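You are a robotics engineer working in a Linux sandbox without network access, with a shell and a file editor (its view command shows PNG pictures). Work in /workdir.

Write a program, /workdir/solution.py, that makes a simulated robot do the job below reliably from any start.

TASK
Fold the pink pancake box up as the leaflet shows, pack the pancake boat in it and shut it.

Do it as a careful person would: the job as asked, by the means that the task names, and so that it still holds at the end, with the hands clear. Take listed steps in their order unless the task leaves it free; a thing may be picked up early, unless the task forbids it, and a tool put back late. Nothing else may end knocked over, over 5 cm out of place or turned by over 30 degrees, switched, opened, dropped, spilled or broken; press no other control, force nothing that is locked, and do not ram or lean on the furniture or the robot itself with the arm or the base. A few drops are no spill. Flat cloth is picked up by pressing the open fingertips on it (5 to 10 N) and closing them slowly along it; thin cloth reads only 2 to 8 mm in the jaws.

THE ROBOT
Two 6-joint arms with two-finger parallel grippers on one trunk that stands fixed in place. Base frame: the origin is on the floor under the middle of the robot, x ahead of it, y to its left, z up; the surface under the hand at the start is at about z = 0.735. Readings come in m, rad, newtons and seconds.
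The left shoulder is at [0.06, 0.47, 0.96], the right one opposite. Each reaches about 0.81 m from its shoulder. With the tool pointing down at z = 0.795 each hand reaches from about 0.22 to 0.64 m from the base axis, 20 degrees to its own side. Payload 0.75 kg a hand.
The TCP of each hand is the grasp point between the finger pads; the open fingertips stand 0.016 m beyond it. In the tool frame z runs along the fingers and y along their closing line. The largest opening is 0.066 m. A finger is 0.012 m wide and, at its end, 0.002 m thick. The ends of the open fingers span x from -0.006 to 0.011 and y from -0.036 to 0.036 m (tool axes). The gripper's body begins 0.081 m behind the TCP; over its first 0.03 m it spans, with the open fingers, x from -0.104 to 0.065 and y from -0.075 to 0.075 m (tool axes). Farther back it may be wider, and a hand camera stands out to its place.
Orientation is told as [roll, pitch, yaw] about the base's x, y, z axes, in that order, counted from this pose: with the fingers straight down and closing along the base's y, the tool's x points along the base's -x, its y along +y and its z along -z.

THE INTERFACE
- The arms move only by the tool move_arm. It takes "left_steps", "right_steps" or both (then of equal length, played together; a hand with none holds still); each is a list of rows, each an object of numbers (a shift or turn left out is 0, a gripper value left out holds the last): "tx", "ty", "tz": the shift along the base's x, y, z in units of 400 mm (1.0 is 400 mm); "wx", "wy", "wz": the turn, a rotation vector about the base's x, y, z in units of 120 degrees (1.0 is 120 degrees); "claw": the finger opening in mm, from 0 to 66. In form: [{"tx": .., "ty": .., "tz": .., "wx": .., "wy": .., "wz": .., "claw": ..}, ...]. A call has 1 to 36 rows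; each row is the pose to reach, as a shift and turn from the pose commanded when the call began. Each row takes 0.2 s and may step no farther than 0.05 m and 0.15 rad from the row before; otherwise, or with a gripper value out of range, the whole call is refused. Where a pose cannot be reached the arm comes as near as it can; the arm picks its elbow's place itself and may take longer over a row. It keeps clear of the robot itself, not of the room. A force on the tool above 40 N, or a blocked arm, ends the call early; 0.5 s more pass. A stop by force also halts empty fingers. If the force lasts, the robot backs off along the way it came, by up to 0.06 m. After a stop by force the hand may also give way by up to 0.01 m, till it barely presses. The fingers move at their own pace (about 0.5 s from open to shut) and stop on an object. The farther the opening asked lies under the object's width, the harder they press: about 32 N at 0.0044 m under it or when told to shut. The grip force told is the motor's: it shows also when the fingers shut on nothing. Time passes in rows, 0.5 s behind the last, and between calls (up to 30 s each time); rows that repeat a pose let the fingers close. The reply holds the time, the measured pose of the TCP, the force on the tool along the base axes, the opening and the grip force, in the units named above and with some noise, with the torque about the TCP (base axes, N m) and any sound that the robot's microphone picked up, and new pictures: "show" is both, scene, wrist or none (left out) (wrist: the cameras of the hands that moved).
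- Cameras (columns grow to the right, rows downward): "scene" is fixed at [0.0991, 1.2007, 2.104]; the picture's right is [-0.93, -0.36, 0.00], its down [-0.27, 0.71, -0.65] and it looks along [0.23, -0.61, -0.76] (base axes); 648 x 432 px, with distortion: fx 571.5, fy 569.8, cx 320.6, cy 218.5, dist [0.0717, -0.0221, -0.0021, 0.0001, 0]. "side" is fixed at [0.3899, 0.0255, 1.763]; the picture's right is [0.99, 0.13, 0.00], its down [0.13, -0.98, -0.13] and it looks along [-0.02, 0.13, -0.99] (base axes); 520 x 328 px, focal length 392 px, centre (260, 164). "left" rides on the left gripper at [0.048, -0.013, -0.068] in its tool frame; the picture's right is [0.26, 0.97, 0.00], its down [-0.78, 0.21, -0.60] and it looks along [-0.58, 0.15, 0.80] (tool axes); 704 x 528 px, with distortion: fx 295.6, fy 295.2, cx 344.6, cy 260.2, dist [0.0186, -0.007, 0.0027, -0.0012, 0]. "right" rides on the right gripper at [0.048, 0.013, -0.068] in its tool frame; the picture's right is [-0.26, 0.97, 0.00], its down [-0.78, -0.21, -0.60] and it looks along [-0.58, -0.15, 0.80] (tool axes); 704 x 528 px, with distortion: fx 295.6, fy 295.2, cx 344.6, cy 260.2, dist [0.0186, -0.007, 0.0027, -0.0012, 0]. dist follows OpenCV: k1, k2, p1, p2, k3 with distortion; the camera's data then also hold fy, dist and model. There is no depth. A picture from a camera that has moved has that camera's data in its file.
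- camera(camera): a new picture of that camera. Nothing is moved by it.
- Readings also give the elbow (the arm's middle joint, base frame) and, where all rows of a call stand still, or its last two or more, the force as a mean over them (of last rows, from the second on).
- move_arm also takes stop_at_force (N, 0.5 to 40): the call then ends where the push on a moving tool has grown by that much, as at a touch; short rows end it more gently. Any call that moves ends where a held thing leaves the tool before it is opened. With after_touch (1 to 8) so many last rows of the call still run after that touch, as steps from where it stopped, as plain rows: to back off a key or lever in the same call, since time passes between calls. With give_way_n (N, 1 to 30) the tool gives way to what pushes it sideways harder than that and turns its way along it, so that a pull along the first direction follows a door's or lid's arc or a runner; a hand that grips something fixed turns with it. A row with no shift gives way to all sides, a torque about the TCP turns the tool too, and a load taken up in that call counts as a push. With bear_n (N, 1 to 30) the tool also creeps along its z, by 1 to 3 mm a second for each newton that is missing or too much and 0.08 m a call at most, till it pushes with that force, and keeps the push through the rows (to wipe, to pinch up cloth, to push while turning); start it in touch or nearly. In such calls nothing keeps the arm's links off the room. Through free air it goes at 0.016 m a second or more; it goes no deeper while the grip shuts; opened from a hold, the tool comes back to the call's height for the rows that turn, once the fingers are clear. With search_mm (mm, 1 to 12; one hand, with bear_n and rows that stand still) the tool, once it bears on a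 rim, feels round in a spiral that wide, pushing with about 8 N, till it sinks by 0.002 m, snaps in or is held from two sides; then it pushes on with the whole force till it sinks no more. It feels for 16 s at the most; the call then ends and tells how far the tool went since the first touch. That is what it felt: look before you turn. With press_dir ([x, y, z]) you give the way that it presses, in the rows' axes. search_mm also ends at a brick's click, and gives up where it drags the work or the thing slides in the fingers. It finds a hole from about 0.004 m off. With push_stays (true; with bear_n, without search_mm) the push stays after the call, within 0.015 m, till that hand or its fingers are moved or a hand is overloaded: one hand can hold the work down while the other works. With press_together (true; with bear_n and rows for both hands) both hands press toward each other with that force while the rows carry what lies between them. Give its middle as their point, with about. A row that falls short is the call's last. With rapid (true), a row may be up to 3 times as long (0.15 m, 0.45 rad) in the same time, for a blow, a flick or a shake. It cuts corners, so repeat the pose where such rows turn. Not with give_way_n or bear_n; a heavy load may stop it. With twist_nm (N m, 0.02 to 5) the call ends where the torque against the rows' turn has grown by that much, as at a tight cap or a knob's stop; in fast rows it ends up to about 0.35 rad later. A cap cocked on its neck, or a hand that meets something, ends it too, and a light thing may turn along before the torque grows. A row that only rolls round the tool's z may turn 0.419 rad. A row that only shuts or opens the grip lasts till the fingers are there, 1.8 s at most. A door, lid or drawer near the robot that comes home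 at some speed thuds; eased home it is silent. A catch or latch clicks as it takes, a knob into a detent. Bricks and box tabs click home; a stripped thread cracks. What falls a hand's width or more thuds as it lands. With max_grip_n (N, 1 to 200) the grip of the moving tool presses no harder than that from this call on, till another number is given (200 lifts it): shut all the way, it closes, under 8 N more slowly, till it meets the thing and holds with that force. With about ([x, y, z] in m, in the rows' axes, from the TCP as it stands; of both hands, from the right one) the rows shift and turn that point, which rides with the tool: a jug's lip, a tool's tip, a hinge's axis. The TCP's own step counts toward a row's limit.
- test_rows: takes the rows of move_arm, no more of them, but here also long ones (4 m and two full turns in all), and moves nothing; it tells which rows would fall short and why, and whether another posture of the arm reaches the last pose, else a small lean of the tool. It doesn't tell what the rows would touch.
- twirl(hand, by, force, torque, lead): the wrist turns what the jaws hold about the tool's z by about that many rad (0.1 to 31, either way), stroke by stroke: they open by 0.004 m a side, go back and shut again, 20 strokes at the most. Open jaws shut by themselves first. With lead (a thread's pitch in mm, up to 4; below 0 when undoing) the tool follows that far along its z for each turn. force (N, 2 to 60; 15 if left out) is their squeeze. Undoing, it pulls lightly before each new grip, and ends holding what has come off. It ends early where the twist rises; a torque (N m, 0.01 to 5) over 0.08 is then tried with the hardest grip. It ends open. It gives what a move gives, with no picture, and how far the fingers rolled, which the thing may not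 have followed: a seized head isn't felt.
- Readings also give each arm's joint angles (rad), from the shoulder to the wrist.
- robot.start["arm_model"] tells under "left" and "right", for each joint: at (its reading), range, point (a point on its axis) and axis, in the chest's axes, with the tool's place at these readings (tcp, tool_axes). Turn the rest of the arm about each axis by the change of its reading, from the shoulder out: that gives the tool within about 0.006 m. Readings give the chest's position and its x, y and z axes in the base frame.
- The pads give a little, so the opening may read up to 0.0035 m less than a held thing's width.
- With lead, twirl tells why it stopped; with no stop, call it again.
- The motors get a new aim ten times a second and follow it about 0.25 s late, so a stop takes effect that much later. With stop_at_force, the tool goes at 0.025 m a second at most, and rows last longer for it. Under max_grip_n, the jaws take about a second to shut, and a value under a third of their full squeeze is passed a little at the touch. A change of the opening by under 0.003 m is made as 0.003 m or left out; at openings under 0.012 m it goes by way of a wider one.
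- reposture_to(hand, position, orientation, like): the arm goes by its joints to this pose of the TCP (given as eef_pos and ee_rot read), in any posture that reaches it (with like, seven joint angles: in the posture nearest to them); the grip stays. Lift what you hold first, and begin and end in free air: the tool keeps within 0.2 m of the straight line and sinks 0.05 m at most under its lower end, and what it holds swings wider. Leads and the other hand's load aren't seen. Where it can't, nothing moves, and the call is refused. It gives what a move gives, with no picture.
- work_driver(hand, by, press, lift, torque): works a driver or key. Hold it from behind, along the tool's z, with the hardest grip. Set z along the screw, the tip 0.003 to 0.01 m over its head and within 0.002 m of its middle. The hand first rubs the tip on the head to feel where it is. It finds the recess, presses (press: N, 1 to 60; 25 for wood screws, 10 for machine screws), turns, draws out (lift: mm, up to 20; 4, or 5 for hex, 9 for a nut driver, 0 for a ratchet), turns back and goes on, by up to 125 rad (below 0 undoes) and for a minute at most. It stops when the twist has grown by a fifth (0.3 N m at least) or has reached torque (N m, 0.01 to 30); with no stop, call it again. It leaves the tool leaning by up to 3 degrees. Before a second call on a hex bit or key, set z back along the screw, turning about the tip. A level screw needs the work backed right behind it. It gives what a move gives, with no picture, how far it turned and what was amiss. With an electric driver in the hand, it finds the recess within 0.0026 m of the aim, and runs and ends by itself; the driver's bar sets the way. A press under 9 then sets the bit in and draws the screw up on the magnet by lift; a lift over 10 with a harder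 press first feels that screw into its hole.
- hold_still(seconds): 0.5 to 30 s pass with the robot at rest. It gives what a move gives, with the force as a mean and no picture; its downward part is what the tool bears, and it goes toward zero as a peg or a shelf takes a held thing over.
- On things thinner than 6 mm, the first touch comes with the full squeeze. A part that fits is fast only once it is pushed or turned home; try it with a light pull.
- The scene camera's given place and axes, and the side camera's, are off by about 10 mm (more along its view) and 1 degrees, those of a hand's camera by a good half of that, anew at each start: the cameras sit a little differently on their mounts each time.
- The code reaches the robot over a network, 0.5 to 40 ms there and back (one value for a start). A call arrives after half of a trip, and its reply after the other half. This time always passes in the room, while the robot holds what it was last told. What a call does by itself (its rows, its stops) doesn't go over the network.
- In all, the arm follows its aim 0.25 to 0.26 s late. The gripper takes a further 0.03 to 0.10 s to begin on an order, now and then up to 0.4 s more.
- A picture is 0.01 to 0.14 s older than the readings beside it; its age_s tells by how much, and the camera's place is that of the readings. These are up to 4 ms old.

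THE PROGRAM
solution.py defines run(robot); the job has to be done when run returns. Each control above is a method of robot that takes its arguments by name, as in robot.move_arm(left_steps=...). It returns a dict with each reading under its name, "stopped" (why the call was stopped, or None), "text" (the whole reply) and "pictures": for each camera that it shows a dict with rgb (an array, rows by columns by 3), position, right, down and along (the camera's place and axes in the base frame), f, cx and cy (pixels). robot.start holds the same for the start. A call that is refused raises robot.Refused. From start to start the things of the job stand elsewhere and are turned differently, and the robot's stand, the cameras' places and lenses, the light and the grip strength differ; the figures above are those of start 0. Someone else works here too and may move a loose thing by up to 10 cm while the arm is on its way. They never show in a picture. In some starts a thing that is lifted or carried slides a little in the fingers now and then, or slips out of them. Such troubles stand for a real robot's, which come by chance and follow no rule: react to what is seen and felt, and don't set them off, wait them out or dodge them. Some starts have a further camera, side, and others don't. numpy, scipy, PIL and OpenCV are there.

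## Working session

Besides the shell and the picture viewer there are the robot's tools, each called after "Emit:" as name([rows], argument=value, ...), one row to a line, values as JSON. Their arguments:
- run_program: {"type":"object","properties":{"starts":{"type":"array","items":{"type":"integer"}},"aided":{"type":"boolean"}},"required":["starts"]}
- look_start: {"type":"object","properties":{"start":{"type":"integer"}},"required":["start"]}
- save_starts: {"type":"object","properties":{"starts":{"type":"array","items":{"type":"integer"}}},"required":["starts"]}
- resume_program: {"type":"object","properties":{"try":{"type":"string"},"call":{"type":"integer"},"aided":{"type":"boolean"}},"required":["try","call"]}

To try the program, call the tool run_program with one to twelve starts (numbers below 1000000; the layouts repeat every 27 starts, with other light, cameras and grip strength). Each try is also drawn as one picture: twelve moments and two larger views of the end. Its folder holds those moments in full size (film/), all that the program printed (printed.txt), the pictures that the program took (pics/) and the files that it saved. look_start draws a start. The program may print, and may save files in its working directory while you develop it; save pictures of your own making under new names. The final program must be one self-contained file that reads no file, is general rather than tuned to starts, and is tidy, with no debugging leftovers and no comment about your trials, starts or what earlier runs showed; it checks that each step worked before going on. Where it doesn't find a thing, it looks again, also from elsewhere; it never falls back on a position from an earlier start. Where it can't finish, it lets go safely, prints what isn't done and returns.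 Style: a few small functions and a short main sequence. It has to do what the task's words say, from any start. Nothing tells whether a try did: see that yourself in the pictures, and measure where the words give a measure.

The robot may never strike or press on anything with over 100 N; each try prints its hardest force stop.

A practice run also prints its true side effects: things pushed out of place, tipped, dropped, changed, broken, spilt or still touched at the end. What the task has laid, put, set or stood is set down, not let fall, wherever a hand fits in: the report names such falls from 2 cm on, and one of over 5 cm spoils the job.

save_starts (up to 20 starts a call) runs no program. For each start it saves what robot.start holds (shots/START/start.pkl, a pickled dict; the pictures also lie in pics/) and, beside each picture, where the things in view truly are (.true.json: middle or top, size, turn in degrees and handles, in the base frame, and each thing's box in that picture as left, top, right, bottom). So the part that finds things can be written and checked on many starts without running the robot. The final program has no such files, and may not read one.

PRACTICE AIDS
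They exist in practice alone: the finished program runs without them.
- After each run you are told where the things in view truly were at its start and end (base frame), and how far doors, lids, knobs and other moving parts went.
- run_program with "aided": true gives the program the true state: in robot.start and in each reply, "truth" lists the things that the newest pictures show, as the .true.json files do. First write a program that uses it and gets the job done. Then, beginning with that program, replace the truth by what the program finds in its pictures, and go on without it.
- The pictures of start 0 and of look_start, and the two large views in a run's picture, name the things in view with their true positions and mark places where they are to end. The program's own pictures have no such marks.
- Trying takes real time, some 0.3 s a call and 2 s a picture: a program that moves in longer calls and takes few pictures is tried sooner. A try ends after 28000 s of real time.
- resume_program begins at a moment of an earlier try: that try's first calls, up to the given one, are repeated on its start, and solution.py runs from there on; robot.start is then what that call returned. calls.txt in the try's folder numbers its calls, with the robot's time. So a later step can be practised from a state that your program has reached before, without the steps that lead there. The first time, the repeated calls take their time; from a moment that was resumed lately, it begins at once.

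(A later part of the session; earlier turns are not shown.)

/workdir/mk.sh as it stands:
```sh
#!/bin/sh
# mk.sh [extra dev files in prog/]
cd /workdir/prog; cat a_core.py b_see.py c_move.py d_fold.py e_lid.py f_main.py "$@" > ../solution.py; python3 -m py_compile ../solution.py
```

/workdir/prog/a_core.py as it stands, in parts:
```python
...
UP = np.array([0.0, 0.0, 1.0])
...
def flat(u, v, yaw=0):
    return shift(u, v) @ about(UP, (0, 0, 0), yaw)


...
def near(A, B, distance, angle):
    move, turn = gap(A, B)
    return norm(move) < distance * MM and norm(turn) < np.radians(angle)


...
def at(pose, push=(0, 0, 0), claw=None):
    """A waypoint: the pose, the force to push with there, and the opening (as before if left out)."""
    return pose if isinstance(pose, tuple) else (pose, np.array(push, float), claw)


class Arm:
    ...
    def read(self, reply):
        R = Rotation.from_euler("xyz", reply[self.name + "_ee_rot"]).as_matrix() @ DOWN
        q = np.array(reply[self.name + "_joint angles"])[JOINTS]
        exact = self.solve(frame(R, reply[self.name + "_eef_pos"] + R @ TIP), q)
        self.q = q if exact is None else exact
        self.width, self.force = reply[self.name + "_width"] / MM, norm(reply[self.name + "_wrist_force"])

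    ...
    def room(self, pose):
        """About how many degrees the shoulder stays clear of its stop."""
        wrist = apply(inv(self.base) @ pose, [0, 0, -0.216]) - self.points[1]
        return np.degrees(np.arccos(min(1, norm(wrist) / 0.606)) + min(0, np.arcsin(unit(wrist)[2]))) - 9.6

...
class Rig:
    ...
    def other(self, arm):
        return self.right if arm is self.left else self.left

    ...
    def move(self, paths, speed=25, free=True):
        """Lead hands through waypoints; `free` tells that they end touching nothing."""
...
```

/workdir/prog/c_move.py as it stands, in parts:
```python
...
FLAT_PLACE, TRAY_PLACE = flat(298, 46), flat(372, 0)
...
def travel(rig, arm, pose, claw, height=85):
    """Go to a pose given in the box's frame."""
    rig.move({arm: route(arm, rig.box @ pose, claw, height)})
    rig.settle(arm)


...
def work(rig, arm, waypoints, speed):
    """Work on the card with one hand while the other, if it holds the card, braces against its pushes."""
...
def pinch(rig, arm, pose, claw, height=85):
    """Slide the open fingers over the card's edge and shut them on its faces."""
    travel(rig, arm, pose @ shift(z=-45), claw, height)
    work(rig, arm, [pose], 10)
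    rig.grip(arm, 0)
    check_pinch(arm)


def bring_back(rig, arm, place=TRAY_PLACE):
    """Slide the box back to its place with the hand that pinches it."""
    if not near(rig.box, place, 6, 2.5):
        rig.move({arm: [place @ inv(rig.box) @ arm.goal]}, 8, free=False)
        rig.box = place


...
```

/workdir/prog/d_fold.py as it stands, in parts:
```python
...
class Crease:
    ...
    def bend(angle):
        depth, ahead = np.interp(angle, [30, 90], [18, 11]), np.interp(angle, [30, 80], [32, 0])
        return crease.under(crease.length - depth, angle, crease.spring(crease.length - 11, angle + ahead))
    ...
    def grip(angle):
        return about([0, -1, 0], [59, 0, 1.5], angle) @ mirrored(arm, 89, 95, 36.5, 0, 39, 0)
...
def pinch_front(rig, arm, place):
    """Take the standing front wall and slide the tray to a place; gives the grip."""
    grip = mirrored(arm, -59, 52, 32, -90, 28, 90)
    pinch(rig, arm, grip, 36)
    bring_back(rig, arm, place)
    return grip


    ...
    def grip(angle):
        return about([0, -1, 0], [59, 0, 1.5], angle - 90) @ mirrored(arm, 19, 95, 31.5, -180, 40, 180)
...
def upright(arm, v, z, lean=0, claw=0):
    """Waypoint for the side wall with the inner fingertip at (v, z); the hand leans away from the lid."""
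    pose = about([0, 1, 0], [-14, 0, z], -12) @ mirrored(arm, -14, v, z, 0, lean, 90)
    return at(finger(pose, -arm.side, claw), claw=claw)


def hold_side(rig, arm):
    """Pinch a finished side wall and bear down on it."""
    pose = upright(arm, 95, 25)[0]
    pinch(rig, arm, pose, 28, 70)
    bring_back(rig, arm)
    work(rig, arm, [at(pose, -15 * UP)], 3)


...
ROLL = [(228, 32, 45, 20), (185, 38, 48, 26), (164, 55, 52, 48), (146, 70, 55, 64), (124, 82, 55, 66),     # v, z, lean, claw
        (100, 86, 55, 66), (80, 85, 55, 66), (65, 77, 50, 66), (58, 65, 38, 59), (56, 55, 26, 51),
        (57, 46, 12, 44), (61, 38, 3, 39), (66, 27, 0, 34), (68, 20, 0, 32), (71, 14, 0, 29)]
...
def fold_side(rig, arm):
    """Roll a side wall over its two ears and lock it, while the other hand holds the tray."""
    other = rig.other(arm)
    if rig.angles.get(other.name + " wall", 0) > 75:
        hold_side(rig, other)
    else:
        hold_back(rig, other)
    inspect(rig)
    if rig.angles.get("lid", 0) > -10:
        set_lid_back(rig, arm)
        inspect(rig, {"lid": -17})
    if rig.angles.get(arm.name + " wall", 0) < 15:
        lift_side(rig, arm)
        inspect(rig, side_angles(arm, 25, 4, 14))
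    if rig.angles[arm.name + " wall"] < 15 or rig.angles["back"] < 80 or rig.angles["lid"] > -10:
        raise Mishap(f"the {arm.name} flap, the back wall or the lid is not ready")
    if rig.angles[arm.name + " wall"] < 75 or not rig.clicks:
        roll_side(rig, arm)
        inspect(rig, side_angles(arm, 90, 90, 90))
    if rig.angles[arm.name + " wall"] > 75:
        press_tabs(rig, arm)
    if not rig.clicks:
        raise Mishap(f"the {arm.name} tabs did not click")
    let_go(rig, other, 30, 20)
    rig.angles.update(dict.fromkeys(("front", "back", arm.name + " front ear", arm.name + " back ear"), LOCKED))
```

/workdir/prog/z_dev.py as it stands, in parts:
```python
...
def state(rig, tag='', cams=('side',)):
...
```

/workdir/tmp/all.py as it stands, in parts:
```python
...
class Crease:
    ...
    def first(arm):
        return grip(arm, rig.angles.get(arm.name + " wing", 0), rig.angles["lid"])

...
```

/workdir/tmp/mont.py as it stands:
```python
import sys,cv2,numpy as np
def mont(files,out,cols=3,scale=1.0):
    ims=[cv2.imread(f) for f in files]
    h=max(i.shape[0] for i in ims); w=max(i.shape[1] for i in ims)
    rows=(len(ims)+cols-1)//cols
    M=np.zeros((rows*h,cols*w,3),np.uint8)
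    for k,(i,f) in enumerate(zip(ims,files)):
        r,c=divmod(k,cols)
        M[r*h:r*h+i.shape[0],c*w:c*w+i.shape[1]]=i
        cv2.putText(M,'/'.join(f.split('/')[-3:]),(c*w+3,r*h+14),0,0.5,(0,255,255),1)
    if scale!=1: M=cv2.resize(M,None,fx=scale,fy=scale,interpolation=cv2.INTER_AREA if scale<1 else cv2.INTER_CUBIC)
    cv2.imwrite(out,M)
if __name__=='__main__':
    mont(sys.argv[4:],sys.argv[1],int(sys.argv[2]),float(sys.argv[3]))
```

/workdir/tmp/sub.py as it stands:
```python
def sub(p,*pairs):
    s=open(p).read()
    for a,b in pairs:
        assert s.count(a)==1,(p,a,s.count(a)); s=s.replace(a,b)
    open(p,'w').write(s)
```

```bash
cd /workdir; diff runs/073_start43/solution.py runs/084_start213/solution.py | head -300
```

```text
283c283,284
<             if not self.note(self.robot.reposture_to(hand=arm.name, position=tcp[:3, 3].tolist(), orientation=turn.tolist(), like=np.insert(arm.aim, 2, 0).tolist())):
---
>             like = np.insert(arm.aim, 2, 0).tolist()
>             if not self.note(self.robot.reposture_to(hand=arm.name, position=tcp[:3, 3].tolist(), orientation=turn.tolist(), like=like)):
368c369,370
<     return np.concatenate([np.linspace(a, b, 1 + int(norm(b - a) / 12), endpoint=False) for a, b in zip(corners, np.roll(corners, -1, 0))]) * MM
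---
>     sides = zip(corners, np.roll(corners, -1, 0))
>     return np.concatenate([np.linspace(a, b, 1 + int(norm(b - a) / 12), endpoint=False) for a, b in sides]) * MM
371c373,374
< PANELS = {name: (parent, np.cross(heading(out), UP), (*point, CARD / 2), dense(outline)) for name, (parent, point, out, outline) in panel_table().items()}
---
> PANELS = {name: (parent, np.cross(heading(out), UP), (*point, CARD / 2), dense(outline))
>           for name, (parent, point, out, outline) in panel_table().items()}
515,516c518,519
<         poses = panel_poses(box, angles)
<         return sum(np.sum(view.misfit(poses, 8) ** 2) for view in views) + 0.1 * sum(abs(angles[name] - expected[name]) for name in expected)
---
>         poses, surprise = panel_poses(box, angles), sum(abs(angles[name] - expected[name]) for name in expected)
>         return sum(np.sum(view.misfit(poses, 8) ** 2) for view in views) + 0.1 * surprise
521c524,525
<             angles = min([angles] + [{**angles, name: expected[name] + change} for change in range(-110, 61, 10)], key=lambda a: cost(place, a))
---
>             others = [{**angles, name: expected[name] + change} for change in range(-110, 61, 10)]
>             angles = min([angles] + others, key=lambda a: cost(place, a))
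586c590,591
<     def cost(self, x, scale):
---
>     def misfits(self, x):
>         """For each picture, how many pixels the blank's edges and the fingers' lie off."""
588,589c593,597
<         parts = [(edge_misfit(view, base @ self.arm.chain(view.q + zero)[0] @ mount, card), edge_misfit(view, mount, fingers)) for view, card, fingers in self.views]
<         r = np.concatenate(sum(parts, ())) / scale
---
>         return [(edge_misfit(view, base @ self.arm.chain(view.q + zero)[0] @ mount, card), edge_misfit(view, mount, fingers))
>                 for view, card, fingers in self.views]
> 
>     def cost(self, x, scale):
>         r = np.concatenate(sum(self.misfits(x), ())) / scale
595,596c603,604
<         camera = inv(blank(align([view], lambda x: panel_poses(blank(x), {}), [4, 4, 4, 20, 20, 20], (32,) * 4 + (16, 16, 8, 8, 4)))) @ view.camera
<         arm, edges = self.arm, blank_edges()
---
>         rough = align([view], lambda x: panel_poses(blank(x), {}), [4, 4, 4, 20, 20, 20], (32,) * 4 + (16, 16, 8, 8, 4))
>         arm, camera = self.arm, inv(blank(rough)) @ view.camera
599c607,608
<             self.views[-1] = view, match_edges(view, camera, edges, min(reach, 6), card_step), match_edges(view, arm.mount, finger_edges(view.width), reach, finger_step)
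---
>             self.views[-1] = (view, match_edges(view, camera, blank_edges(), min(reach, 6), card_step),
>                               match_edges(view, arm.mount, finger_edges(view.width), reach, finger_step))
608,609c617
<         base, zero, mount = self.unpack(self.x)
<         return np.array([np.sum(np.abs(edge_misfit(view, base @ self.arm.chain(view.q + zero)[0] @ mount, card)) < 1) for view, card, _ in self.views])
---
>         return np.array([np.sum(np.abs(card) < 1) for card, _ in self.misfits(self.x)])
621c629,630
<     for via in [[]] * int(near(A, B, 2000, 125)) + [[mirrored(arm, 0, 0, 0, 0, lean, toward)] for lean, toward in ((20, 90), (5, 90), (20, 30))]:
---
>     detours = [[mirrored(arm, 0, 0, 0, 0, lean, toward)] for lean, toward in ((20, 90), (5, 90), (20, 30))]
>     for via in [[]] * int(near(A, B, 2000, 125)) + detours:
731c740
<         if agreement(views, box, angles) > 0.75:
---
>         if agreement(views, box, angles) > 0.8:
849a859
>     """Pin the back wall, prise its ear off the table and lay it over."""
903a914,921
> def pinch_front(rig, arm, place):
>     """Take the standing front wall and slide the tray to a place; gives the grip."""
>     grip = mirrored(arm, -59, 52, 32, -90, 28, 90)
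>     pinch(rig, arm, grip, 36)
>     bring_back(rig, arm, place)
>     return grip
> 
> 
908c926,927
<         return at(about([0, 1, 0], [-59, 0, 1.5], -7) @ mirrored(arm, u - claw / 2, v - 4, 34, -90, np.interp(angle, [-60, 90], [10, 28]), 90), claw=claw)
---
>         pose = mirrored(arm, u - claw / 2, v - 4, 34, -90, np.interp(angle, [-60, 90], [10, 28]), 90)
>         return at(about([0, 1, 0], [-59, 0, 1.5], -7) @ pose, claw=claw)
910,912c929
<     grip = mirrored(other, -59, 52, 32, -90, 28, 90)
<     pinch(rig, other, grip, 36)
<     bring_back(rig, other)
---
>     grip = pinch_front(rig, other, TRAY_PLACE)
925c942
<     """Take the back wall by its ear, stand it up and bear down on it."""
---
>     """Take the back wall by its ear, stand it up and bear down on it; if the ear is far off, fetch the tray first."""
927a945,949
>     place = flat(0, 28 * arm.side) @ TRAY_PLACE
>     if arm.room(rig.box @ grip(rig.angles["back"])) < 4:
>         pinch_front(rig, arm, flat(-4, 4 * arm.side) @ place)
>         let_go(rig, arm)
>         inspect(rig)
933c955
<     bring_back(rig, arm, flat(0, 28 * arm.side) @ TRAY_PLACE)
---
>     bring_back(rig, arm, place)
977,978c999,1001
< ROLL = [(228, 32, 45, 20), (185, 38, 48, 26), (164, 55, 52, 48), (146, 70, 55, 64), (124, 82, 55, 66), (100, 86, 55, 66), (80, 85, 55, 66), (65, 77, 50, 66),
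<         (58, 65, 38, 59), (56, 55, 26, 51), (57, 46, 12, 44), (61, 38, 3, 39), (66, 27, 0, 34), (68, 20, 0, 32), (71, 14, 0, 29)]
---
> ROLL = [(228, 32, 45, 20), (185, 38, 48, 26), (164, 55, 52, 48), (146, 70, 55, 64), (124, 82, 55, 66),     # v, z, lean, claw
>         (100, 86, 55, 66), (80, 85, 55, 66), (65, 77, 50, 66), (58, 65, 38, 59), (56, 55, 26, 51),
>         (57, 46, 12, 44), (61, 38, 3, 39), (66, 27, 0, 34), (68, 20, 0, 32), (71, 14, 0, 29)]
998a1022
>     """Bear on the side wall's top, so that the tabs go all the way home."""
1010a1035
>     """Roll a side wall over its two ears and lock it, while the other hand holds the tray."""
1039c1064,1065
< GRIP_HEIGHT = 10
---
> GRIP = hand(0, 0, 10)                                       # the upright hand on the boat, in the boat's frame
> BODY = np.array([(x, y, -97) for x in (-107, 62) for y in (-30, 30)]) * MM
1051,1054c1077,1082
< def grip_on(arm, boat):
<     """The hand's pose on the boat, in the boat's frame: it leans along the boat as far as the arm's reach needs."""
<     grips = [hand(0, 0, GRIP_HEIGHT, 0, lean, 0) for lean in (0, 12, -12, 22, -22, 30, -30, 38, -38)]
<     return max(grips, key=lambda grip: min(6, arm.room(boat @ grip)))
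---
> def grip_on(rig, arm, boat):
>     """The grip leans along the boat as far as is needed to reach it and to keep the hand's body off the standing lid's wing."""
>     def ease(grip):
>         clear = min(arm.side * apply(inv(rig.box) @ boat @ grip, BODY)[:, 1]) / MM - 140
>         return min(6, arm.room(boat @ grip)) + min(0, clear) * ("lid" in rig.angles)
>     return max((GRIP @ about([0, 1, 0], (0, 0, 0), lean) for lean in (0, 12, -12, 22, -22, 30, -30, 38, -38)), key=ease)
1061c1089
<         rig.move({arm: route(arm, above @ grip_on(arm, above), 66, 60)})
---
>         rig.move({arm: route(arm, above @ grip_on(rig, arm, above), 66, 60)})
1066c1094
<             grip = grip_on(arm, boat)
---
>             grip = grip_on(rig, arm, boat)
1099a1128,1132
> def set_aside(rig, arm, boat, grip):
>     carry(rig, arm, boat, grip, [raised(boat, 15), raised(blend(boat, PARK, 0.5), 15), raised(PARK, 15), PARK])
>     leave(rig, arm)
> 
> 
1107,1109c1140
<             boat, grip = take_boat(rig, arm, boat)
<             carry(rig, arm, boat, grip, [raised(boat, 15), raised(blend(boat, PARK, 0.5), 15), raised(PARK, 15), PARK])
<             leave(rig, arm)
---
>             set_aside(rig, arm, *take_boat(rig, arm, boat))
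1123a1155,1158
> def packed(rig, boat):
>     return boat is not None and norm(gap(boat, rig.box)[0]) < 32 * MM
> 
> 
1127c1162
<         return rig.box @ hand(u, v, z, 90, 12, 180) @ inv(hand(0, 0, GRIP_HEIGHT))
---
>         return rig.box @ hand(u, v, z, 90, 12, 180) @ inv(GRIP)
1129,1131c1164,1172
<     boat, grip = take_boat(rig, arm, find_boat(rig, arm))
<     way = [raised(boat, 15), over(-10, -265, 32), over(-10, -210, 32), over(-5, -200, 88), over(3, -3, 88), over(13, -3, 60), over(13, -3, 18.5)]
<     carry(rig, arm, boat, grip, way)
---
>     boat = find_boat(rig, arm)
>     if packed(rig, boat):
>         return
>     boat, grip = take_boat(rig, arm, boat)
>     if not near(grip, GRIP, 1, 15):
>         set_aside(rig, arm, boat, grip)
>         raise Mishap("the boat has to be taken anew with an upright hand")
>     way = [(-10, -265, 32), (-10, -210, 32), (-5, -200, 88), (3, -3, 88), (13, -3, 60), (13, -3, 18.5)]
>     carry(rig, arm, boat, grip, [raised(boat, 15)] + [over(*spot) for spot in way])
1135c1176
<     if seen is None or norm(gap(seen, rig.box)[0]) > 30 * MM:
---
>     if not packed(rig, seen):
1212,1216c1253,1256
<     """Fold the tuck flap under the lid between the fingers, let it down behind the front wall and press the lid home."""
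<     def press(lid, force):
<         spot = (lid_frame(lid) @ shift(61, 0, 146))[:3, 3]
<         pose = frame(p=spot) @ about([0, 1, 0], [0, 0, 0], -8) @ mirrored(arm, 0, 0, 0, -90, 20, 90)
<         return at(finger(pose, np.sign(pose[0, 1]), 60), -force * UP, 60)
---
>     """Fold the tuck flap under the lid between the fingers and let it down behind the front wall."""
>     if rig.angles.get("tuck", 0) < 45 or rig.angles["lid"] > 58:
>         crease_tuck(rig, arm)
>         inspect(rig, {"lid": 52, "tuck": 52})
1224,1226d1263
<     work(rig, arm, [press(76, 3), press(90, 5), press(90, 12)], 4)
<     rig.wait(10)
<     leave(rig, arm, 120)
1229a1267,1271
>     """Shut the lid while the other hand steadies the box by a rim; afterwards that rim is pressed home again."""
>     def press(lid, force):
>         spot = (lid_frame(lid) @ shift(61, 0, 146))[:3, 3]
>         pose = frame(p=spot) @ about([0, 1, 0], [0, 0, 0], -8) @ mirrored(arm, 0, 0, 0, -90, 20, 90)
>         return at(finger(pose, np.sign(pose[0, 1]), 60), -force * UP, 60)
1231c1273
<     hold(rig, other, mirrored(other, 10, 94.5, 62, 0, 38, 90))
---
>     hold(rig, other, mirrored(other, 5, 94.5, 62.5, 90, 26, 90), 62)
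1233,1237c1275,1284
<     if rig.angles.get("tuck", 0) < 45 or rig.angles["lid"] > 58:
<         crease_tuck(rig, arm)
<         inspect(rig, {"lid": 52, "tuck": 52})
<     lower_lid(rig, arm)
<     leave(rig, other, 120)
---
>     if rig.angles["lid"] > 72 and rig.angles["lid"] + rig.angles.get("tuck", 0) > 165:      # the flap is in already
>         travel(rig, arm, press(66, 0)[0], 60, 120)
>     else:
>         lower_lid(rig, arm)
>     work(rig, arm, [press(76, 3), press(90, 5), press(90, 12)], 4)
>     let_go(rig, other, 62)
>     rig.wait(8)
>     leave(rig, arm, 120)
>     inspect(rig, {"lid": 90, "tuck": 90})
>     press_tabs(rig, other)
1241a1289
>     """Open both hands and lift them clear."""
1244c1292
<         with suppress(Mishap):
---
>         with suppress(Mishap, rig.robot.Refused):
1248c1296
<             with suppress(Mishap):
---
>             with suppress(Mishap, rig.robot.Refused):
1263c1311
<         if smooth and all(abs(rig.angles[name] - expected[name]) < slack for name in list(expected)[:1]):
---
>         if smooth and all(rig.angles[name] > expected[name] - slack for name in list(expected)[:1]):
1282a1331
>     """Crease the end walls and their ears, then lock them with the side walls."""
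1286c1335
<     achieve(rig, bend_back, left, {"back": 34}, 12)
---
>     achieve(rig, bend_back, left, {"back": 34}, 8)
1440a1490,1503
> 
> def overfold(rig, arm, crease, top):
>     def bend(angle):
>         depth, ahead = np.interp(angle, [30, 90], [18, 11]), np.interp(angle, [30, 80], [32, 0])
>         return crease.under(crease.length - depth, angle, crease.spring(crease.length - 11, angle + ahead))
>     if top == 153: state(rig, 'o0')
>     work(rig, arm, [bend(a) for a in range(20, 129, 12)], 6)
>     if top == 153: state(rig, 'o1')
>     try: work(rig, arm, [bend(a) for a in np.linspace(132, top, 6)], 2)
>     finally:
>         if top == 153: state(rig, 'o2', ('side', 'scene', 'left', 'right'))
>     rig.wait(8)
>     if top == 153: state(rig, 'o3')
>     work(rig, arm, [crease.under(crease.length - 11, a) for a in range(top - 15, 60, -15)] + [crease.under(crease.length + 20, 65)], 10)
```

```bash
cd /workdir; ls runs/084_start218/film; grep -n "" runs/084_start218/calls.txt | sed -n '279,302p' | cut -d: -f2 | tr '\n' ';'; grep -h "b=8[0-9]\|b=9[0-9]" runs/07[0-3]*/log.txt | grep fold_side | grep -o " b=[0-9]*([0-9]*)" | tr '\n' ' '; cat > prog/x.py <<'E'
RESUME,STOP=('084_start218',7),7
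def roll_side(rig, arm):
    way, rig.clicks = [upright(arm, *step) for step in ROLL], 0
    travel(rig, arm, way[0][0], way[0][2])
    for k in (0, 3, 5, 7, 9, 11, 13):
        j = {0: 3, 13: 15}.get(k, k + 2)
        work(rig, arm, way[k:j], 5); state(rig, 'r%d' % j, ('side', 'scene', 'left', 'right'))
    raise SystemExit
E
./mk.sh z_dev.py x.py
```

```text
00_0s.png
01_42s.png
02_67s.png
03_110s.png
04_150s.png
05_214s.png
06_280s.png
07_404s.png
08_480s.png
09_659s.png
10_773s.png
11_891s.png
279 650.1 s camera;280 659.0 s move_arm;281 659.7 s move_arm;282 667.5 s move_arm;283 673.1 s move_arm;284 674.5 s move_arm;285 675.8 s move_arm;286 676.9 s move_arm;287 678.4 s move_arm;288 679.8 s move_arm;289 681.2 s hold_still;290 682.8 s move_arm;291 684.1 s move_arm;292 685.4 s move_arm;293 686.9 s hold_still;294 688.2 s move_arm;295 689.6 s move_arm;296 690.9 s move_arm;297 692.4 s hold_still;298 693.5 s move_arm;299 696.6 s move_arm;300 702.6 s move_arm;301 702.6 s camera;302 705.2 s move_arm; b=85(86)  b=86(87)  b=88(89)  b=84(86)  b=85(86)  b=85(86)  b=86(87)  b=86(87)  b=85(85) 
```

Emit:
resume_program(try="084_start218", call=239, aided=true)

```text
start 218: the program ran to its end; ended at 675 s after 77 calls; force stops 0; side effects: pancake box left back ear is still touched; pancake box right inner is still touched; pancake box left front ear is still touched; picture: runs/085_start218/film.png
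truly, at the start (base frame, m): pink pancake box middle [0.41, 0.187, 0.736], turned -61.0 degrees; pancake boat middle [0.556, -0.137, 0.753], turned 1.0 degrees; pink pancake box inside top [0.414, 0.189, 0.738], turned -61.0 degrees; pink pancake box left lid wing middle [0.511, 0.367, 0.736], turned to 0.0 degrees (shut 90.0, open 0.0); pink pancake box left back ear middle [0.427, 0.335, 0.736], turned to 0.0 degrees (shut 90.0, open 0.0); pink pancake box left outer wall middle [0.348, 0.298, 0.736], turned to -0.0 degrees (shut 90.0, open 0.0); pink pancake box lid middle [0.563, 0.272, 0.736], turned to -0.0 degrees (shut 90.0, open 0.0); pink pancake box left wall top middle [0.332, 0.326, 0.736], turned to 0.0 degrees (shut 90.0, open 0.0); pink pancake box back wall middle [0.487, 0.23, 0.736], turned to -0.0 degrees (shut 90.0, open 0.0); pink pancake box left inner wall middle [0.317, 0.354, 0.736], turned to 0.0 degrees (shut 90.0, open 0.0); pink pancake box tuck flap middle [0.635, 0.312, 0.736], turned to -0.0 degrees (shut 90.0, open 0.0); beater jar middle [0.585, -0.545, 0.791], turned -90.0 degrees; pink pancake box left front ear middle [0.276, 0.25, 0.736], turned to -0.0 degrees (shut 90.0, open 0.0); pink pancake box right lid wing middle [0.617, 0.178, 0.736], turned to 0.0 degrees (shut 90.0, open 0.0); pink pancake box right back ear middle [0.545, 0.124, 0.736], turned to 0.0 degrees (shut 90.0, open 0.0); pink pancake box front wall middle [0.334, 0.144, 0.736], turned to 0.0 degrees (shut 90.0, open 0.0)
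truly, at the end (base frame, m): pink pancake box middle [0.362, 0.032, 0.736], turned -92.0 degrees; pancake boat middle [0.469, -0.261, 0.753], turned 90.0 degrees; pink pancake box inside top [0.366, 0.032, 0.738], turned -92.0 degrees; pink pancake box right inner wall middle [0.359, -0.05, 0.77], turned to 93.4 degrees (shut 90.0, open 0.0); pink pancake box right outer wall middle [0.358, -0.066, 0.766], turned to 90.3 degrees (shut 90.0, open 0.0); pink pancake box right front ear middle [0.326, -0.059, 0.764], turned to 95.5 degrees (shut 90.0, open 0.0); pink pancake box left back ear middle [0.399, 0.124, 0.764], turned to 92.6 degrees (shut 90.0, open 0.0); pink pancake box right wall top middle [0.358, -0.063, 0.796], turned to 65.9 degrees (shut 90.0, open 0.0); pink pancake box left front ear middle [0.333, 0.122, 0.764], turned to 102.7 degrees (shut 90.0, open 0.0); pink pancake box right back ear middle [0.391, -0.062, 0.764], turned to 94.9 degrees (shut 90.0, open 0.0); pink pancake box left outer wall middle [0.367, 0.159, 0.737], turned to 0.5 degrees (shut 90.0, open 0.0); pink pancake box left wall top middle [0.369, 0.192, 0.737], turned to 0.1 degrees (shut 90.0, open 0.0); pink pancake box front wall middle [0.304, 0.034, 0.765], turned to 91.5 degrees (shut 90.0, open 0.0); pink pancake box left lid wing middle [0.448, 0.137, 0.849], turned to 0.5 degrees (shut 90.0, open 0.0); pink pancake box back wall middle [0.421, 0.03, 0.766], turned to 89.8 degrees (shut 90.0, open 0.0); pink pancake box left inner wall middle [0.37, 0.223, 0.737], turned to -0.0 degrees (shut 90.0, open 0.0)
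truly, parts that move: pink pancake box left lid wing turns from 90 (shut) to 0 (open) degrees: 0 at the start, 0 to 0.5 on the way, 0.5 at the end; pink pancake box left back ear turns from 90 (shut) to 0 (open) degrees: 0 at the start, 0 to 172 on the way, 92.6 at the end; pink pancake box left outer wall turns from 90 (shut) to 0 (open) degrees: -0 at the start, -0 to 0.9 on the way, 0.5 at the end; pink pancake box lid turns from 90 (shut) to 0 (open) degrees: -0 at the start, -42.6 to -0 on the way, -22.6 at the end; pink pancake box left wall top turns from 90 (shut) to 0 (open) degrees: 0 at the start, 0 to 0.1 on the way, 0.1 at the end; pink pancake box back wall turns from 90 (shut) to 0 (open) degrees: -0 at the start, -0 to 90.1 on the way, 89.8 at the end; pink pancake box left inner wall turns from 90 (shut) to 0 (open) degrees: 0 at the start, 0 to 0 on the way, -0 at the end; pink pancake box tuck flap turns from 90 (shut) to 0 (open) degrees: -0 at the start, -0 to -0 on the way, -0 at the end
```

```bash
cd /workdir; cat runs/085_start218/log.txt | cut -c1-220; ls runs/085_start218/pics | grep png | tail -28 | tr '\n' ' '
```

```text
#239 0s STEP 7 fold_side
#249 560s see[hold_back] 0.98 box 367,31,-0.7 err -1.3,0.7,-0.3
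#258 578s see[fold_side] 0.99 box 366,36,0.4 err -2.3,1.1,0.8 TILT 1 b=88(90)
#266 604s see[fold_side] 0.97 box 364,35,-0.2 err -1.8,-0.7,0.2 lid=-23(-23)
#276 644s see[fold_side] 0.97 box 363,36,-1.4 err -1.5,0.1,0.2 RW=32 RR=-11(1) RI=14(10)
#283 658s r3 moved 0,1,-0.2 t0 LbE=92 RI=12 LfE=103 RR=3 RW=39 b=90 RfE=100 RbE=102 f=92 |l [22 93 30] e[0 4 -1] F[3 -1 22] w2.0 |r [-10 -180 35] e[0 -2 -1] F[-3 -3 4] w47.8
#288 660s r5 moved 0,1,-0.2 t0 RW=67 |l [22 94 30] e[0 4 -1] F[3 -2 24] w1.8 |r [-9 -145 52] e[0 -3 -4] F[0 -3 -5] w64.4
#293 663s r7 moved 0,1,-0.2 t0 RR=13 RW=91 RI=21 |l [22 93 30] e[0 3 -1] F[4 -2 23] w1.8 |r [-6 -105 56] e[3 -6 -2] F[-4 -7 3] w64.2
#298 665s r9 moved 0,1,-0.2 t0 RR=62 |l [22 93 30] e[0 3 -1] F[4 -1 23] w2.0 |r [-6 -83 50] e[4 -2 2] F[0 -2 -1] w59.3
#303 667s r11 moved 0,1,-0.2 t0 RR=65 RI=47 |l [22 94 30] e[0 4 -1] F[3 -2 24] w1.8 |r [-8 -78 46] e[5 1 4] F[-2 -5 6] w45.2
#304 670s STOPPED achieve:1305/fold_side:1051/roll_side:1496 stopped in row 6 (right hand): the held thing left the tool; the commanded pose is now the measured one
#311 672s r13 moved 0,1,-0.2 t0 RI=80 RbE=99 |l [22 93 30] e[0 3 -1] F[1 0 26] w2.0 |r [-10 -82 30] e[4 1 3] F[-2 -6 3] w33.0
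#316 674s r15 moved 0,1,-0.2 t0 RI=93 RfE=96 RbE=95 |l [22 93 30] e[0 3 -1] F[1 2 25] w2.0 |r [-14 -85 14] e[0 1 0] F[0 0 4] w28.3
#316 674s STOP
325_scene.png 326_scene.png 327_left.png 328_right.png 330_scene.png 331_scene.png 332_left.png 333_right.png 335_scene.png 336_scene.png 337_left.png 338_right.png 340_scene.png 341_scene.png 342_left.png 343_right.png 345_scene.png 346_scene.png 347_left.png 348_right.png 353_scene.png 354_scene.png 355_left.png 356_right.png 358_scene.png 359_scene.png 360_left.png 361_right.png 
```

```bash
cd /workdir; python3 tmp/mont.py tmp/a.png 2 0.85 runs/085_start218/pics/{342_left,343_right,347_left,348_right}.png
```

```text
(no output)
```

View /workdir/tmp/a.png

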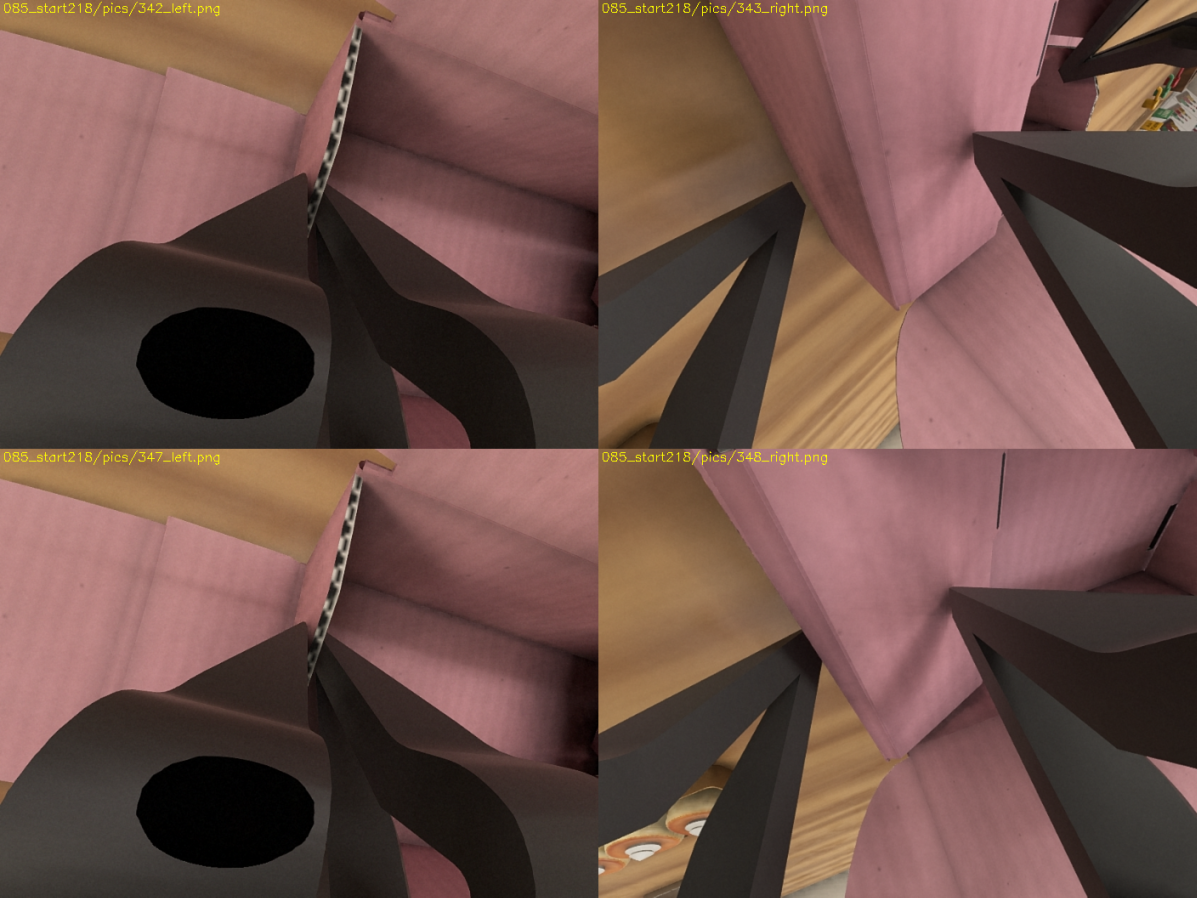

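```bash
cd /workdir; python3 - <<'E'
exec(open('tmp/sub.py').read())
sub('prog/d_fold.py',
('''    """Take the back wall by its ear, stand it up and bear down on it; if the ear is far off, fetch the tray first."""
''','''    """Take the back wall by its ear, raise it and bear down on it. It stays short of upright, so that the rim passes its top."""
'''),
('''    place = flat(0, 28 * arm.side) @ TRAY_PLACE
    if arm.room(rig.box @ grip(rig.angles["back"])) < 4:
        pinch_front(rig, arm, flat(-4, 4 * arm.side) @ place)
''','''    place = flat(-4, 31 * arm.side) @ TRAY_PLACE
    if not near(rig.box, place, 9, 4):
        pinch_front(rig, arm, place)
'''),
('''    bring_back(rig, arm, place)
    work(rig, arm, [at(grip(a), -np.interp(a, [30, 60, 90], [4, 13, 17]) * UP) for a in np.linspace(rest, 90, 9)], 4)
    rig.angles["back"] = 89
''','''    work(rig, arm, [at(grip(a), -np.interp(a, [30, 60, 86], [4, 13, 17]) * UP) for a in np.linspace(rest, 86, 9)], 4)
    rig.angles["back"] = 85
'''),
('''def bring_back''','''def bring_back''') if 0 else ('''    work(rig, arm, [bend(a) for a in range(20, 129, 12)], 6)
''','''    work(rig, arm, [bend(a) for a in range(20, 129, 12)], 6)
    holder = rig.other(arm)
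    rig.move({holder: [at(holder.goal, 0.65 * holder.push)]})       # from here on the flap is pushed toward the table
'''),
('''    pinch(rig, arm, pose, 28, 70)
    bring_back(rig, arm)
''','''    pinch(rig, arm, pose, 28, 70)
    bring_back(rig, arm, TRAY_PLACE)
'''),
('''rig.angles["back"] < 80''','''rig.angles["back"] < 78'''))
sub('prog/c_move.py',('def bring_back(rig, arm, place=TRAY_PLACE):\n    """Slide the box back to its place','def bring_back(rig, arm, place):\n    """Slide the box to its place'))
E
cat > prog/x.py <<'E'
_overfold = overfold
def overfold(rig, arm, crease, top):
    _overfold(rig, arm, crease, top)
    if top == 153: state(rig, 'o4')
E
./mk.sh z_dev.py x.py; BOX=-30 HANDS=0 python3 tmp/dry.py 0 | cut -c1-500
```

```text
The boat is packed and the box is shut.
0 942s calibrate/survey l q5 14 ; calibrate/survey r q5 16 ; fold_tray/fold_front_ear l q5 15 ; fold_front_ear/let_go l q5 15 ; fold_tray/fold_front_ear r q5 15 ; fold_front_ear/let_go r q5 15 ; fold_side/roll_side r q5 15 ; fold_side/roll_side l q5 16 ; shut/lower_lid l stand 2 
```

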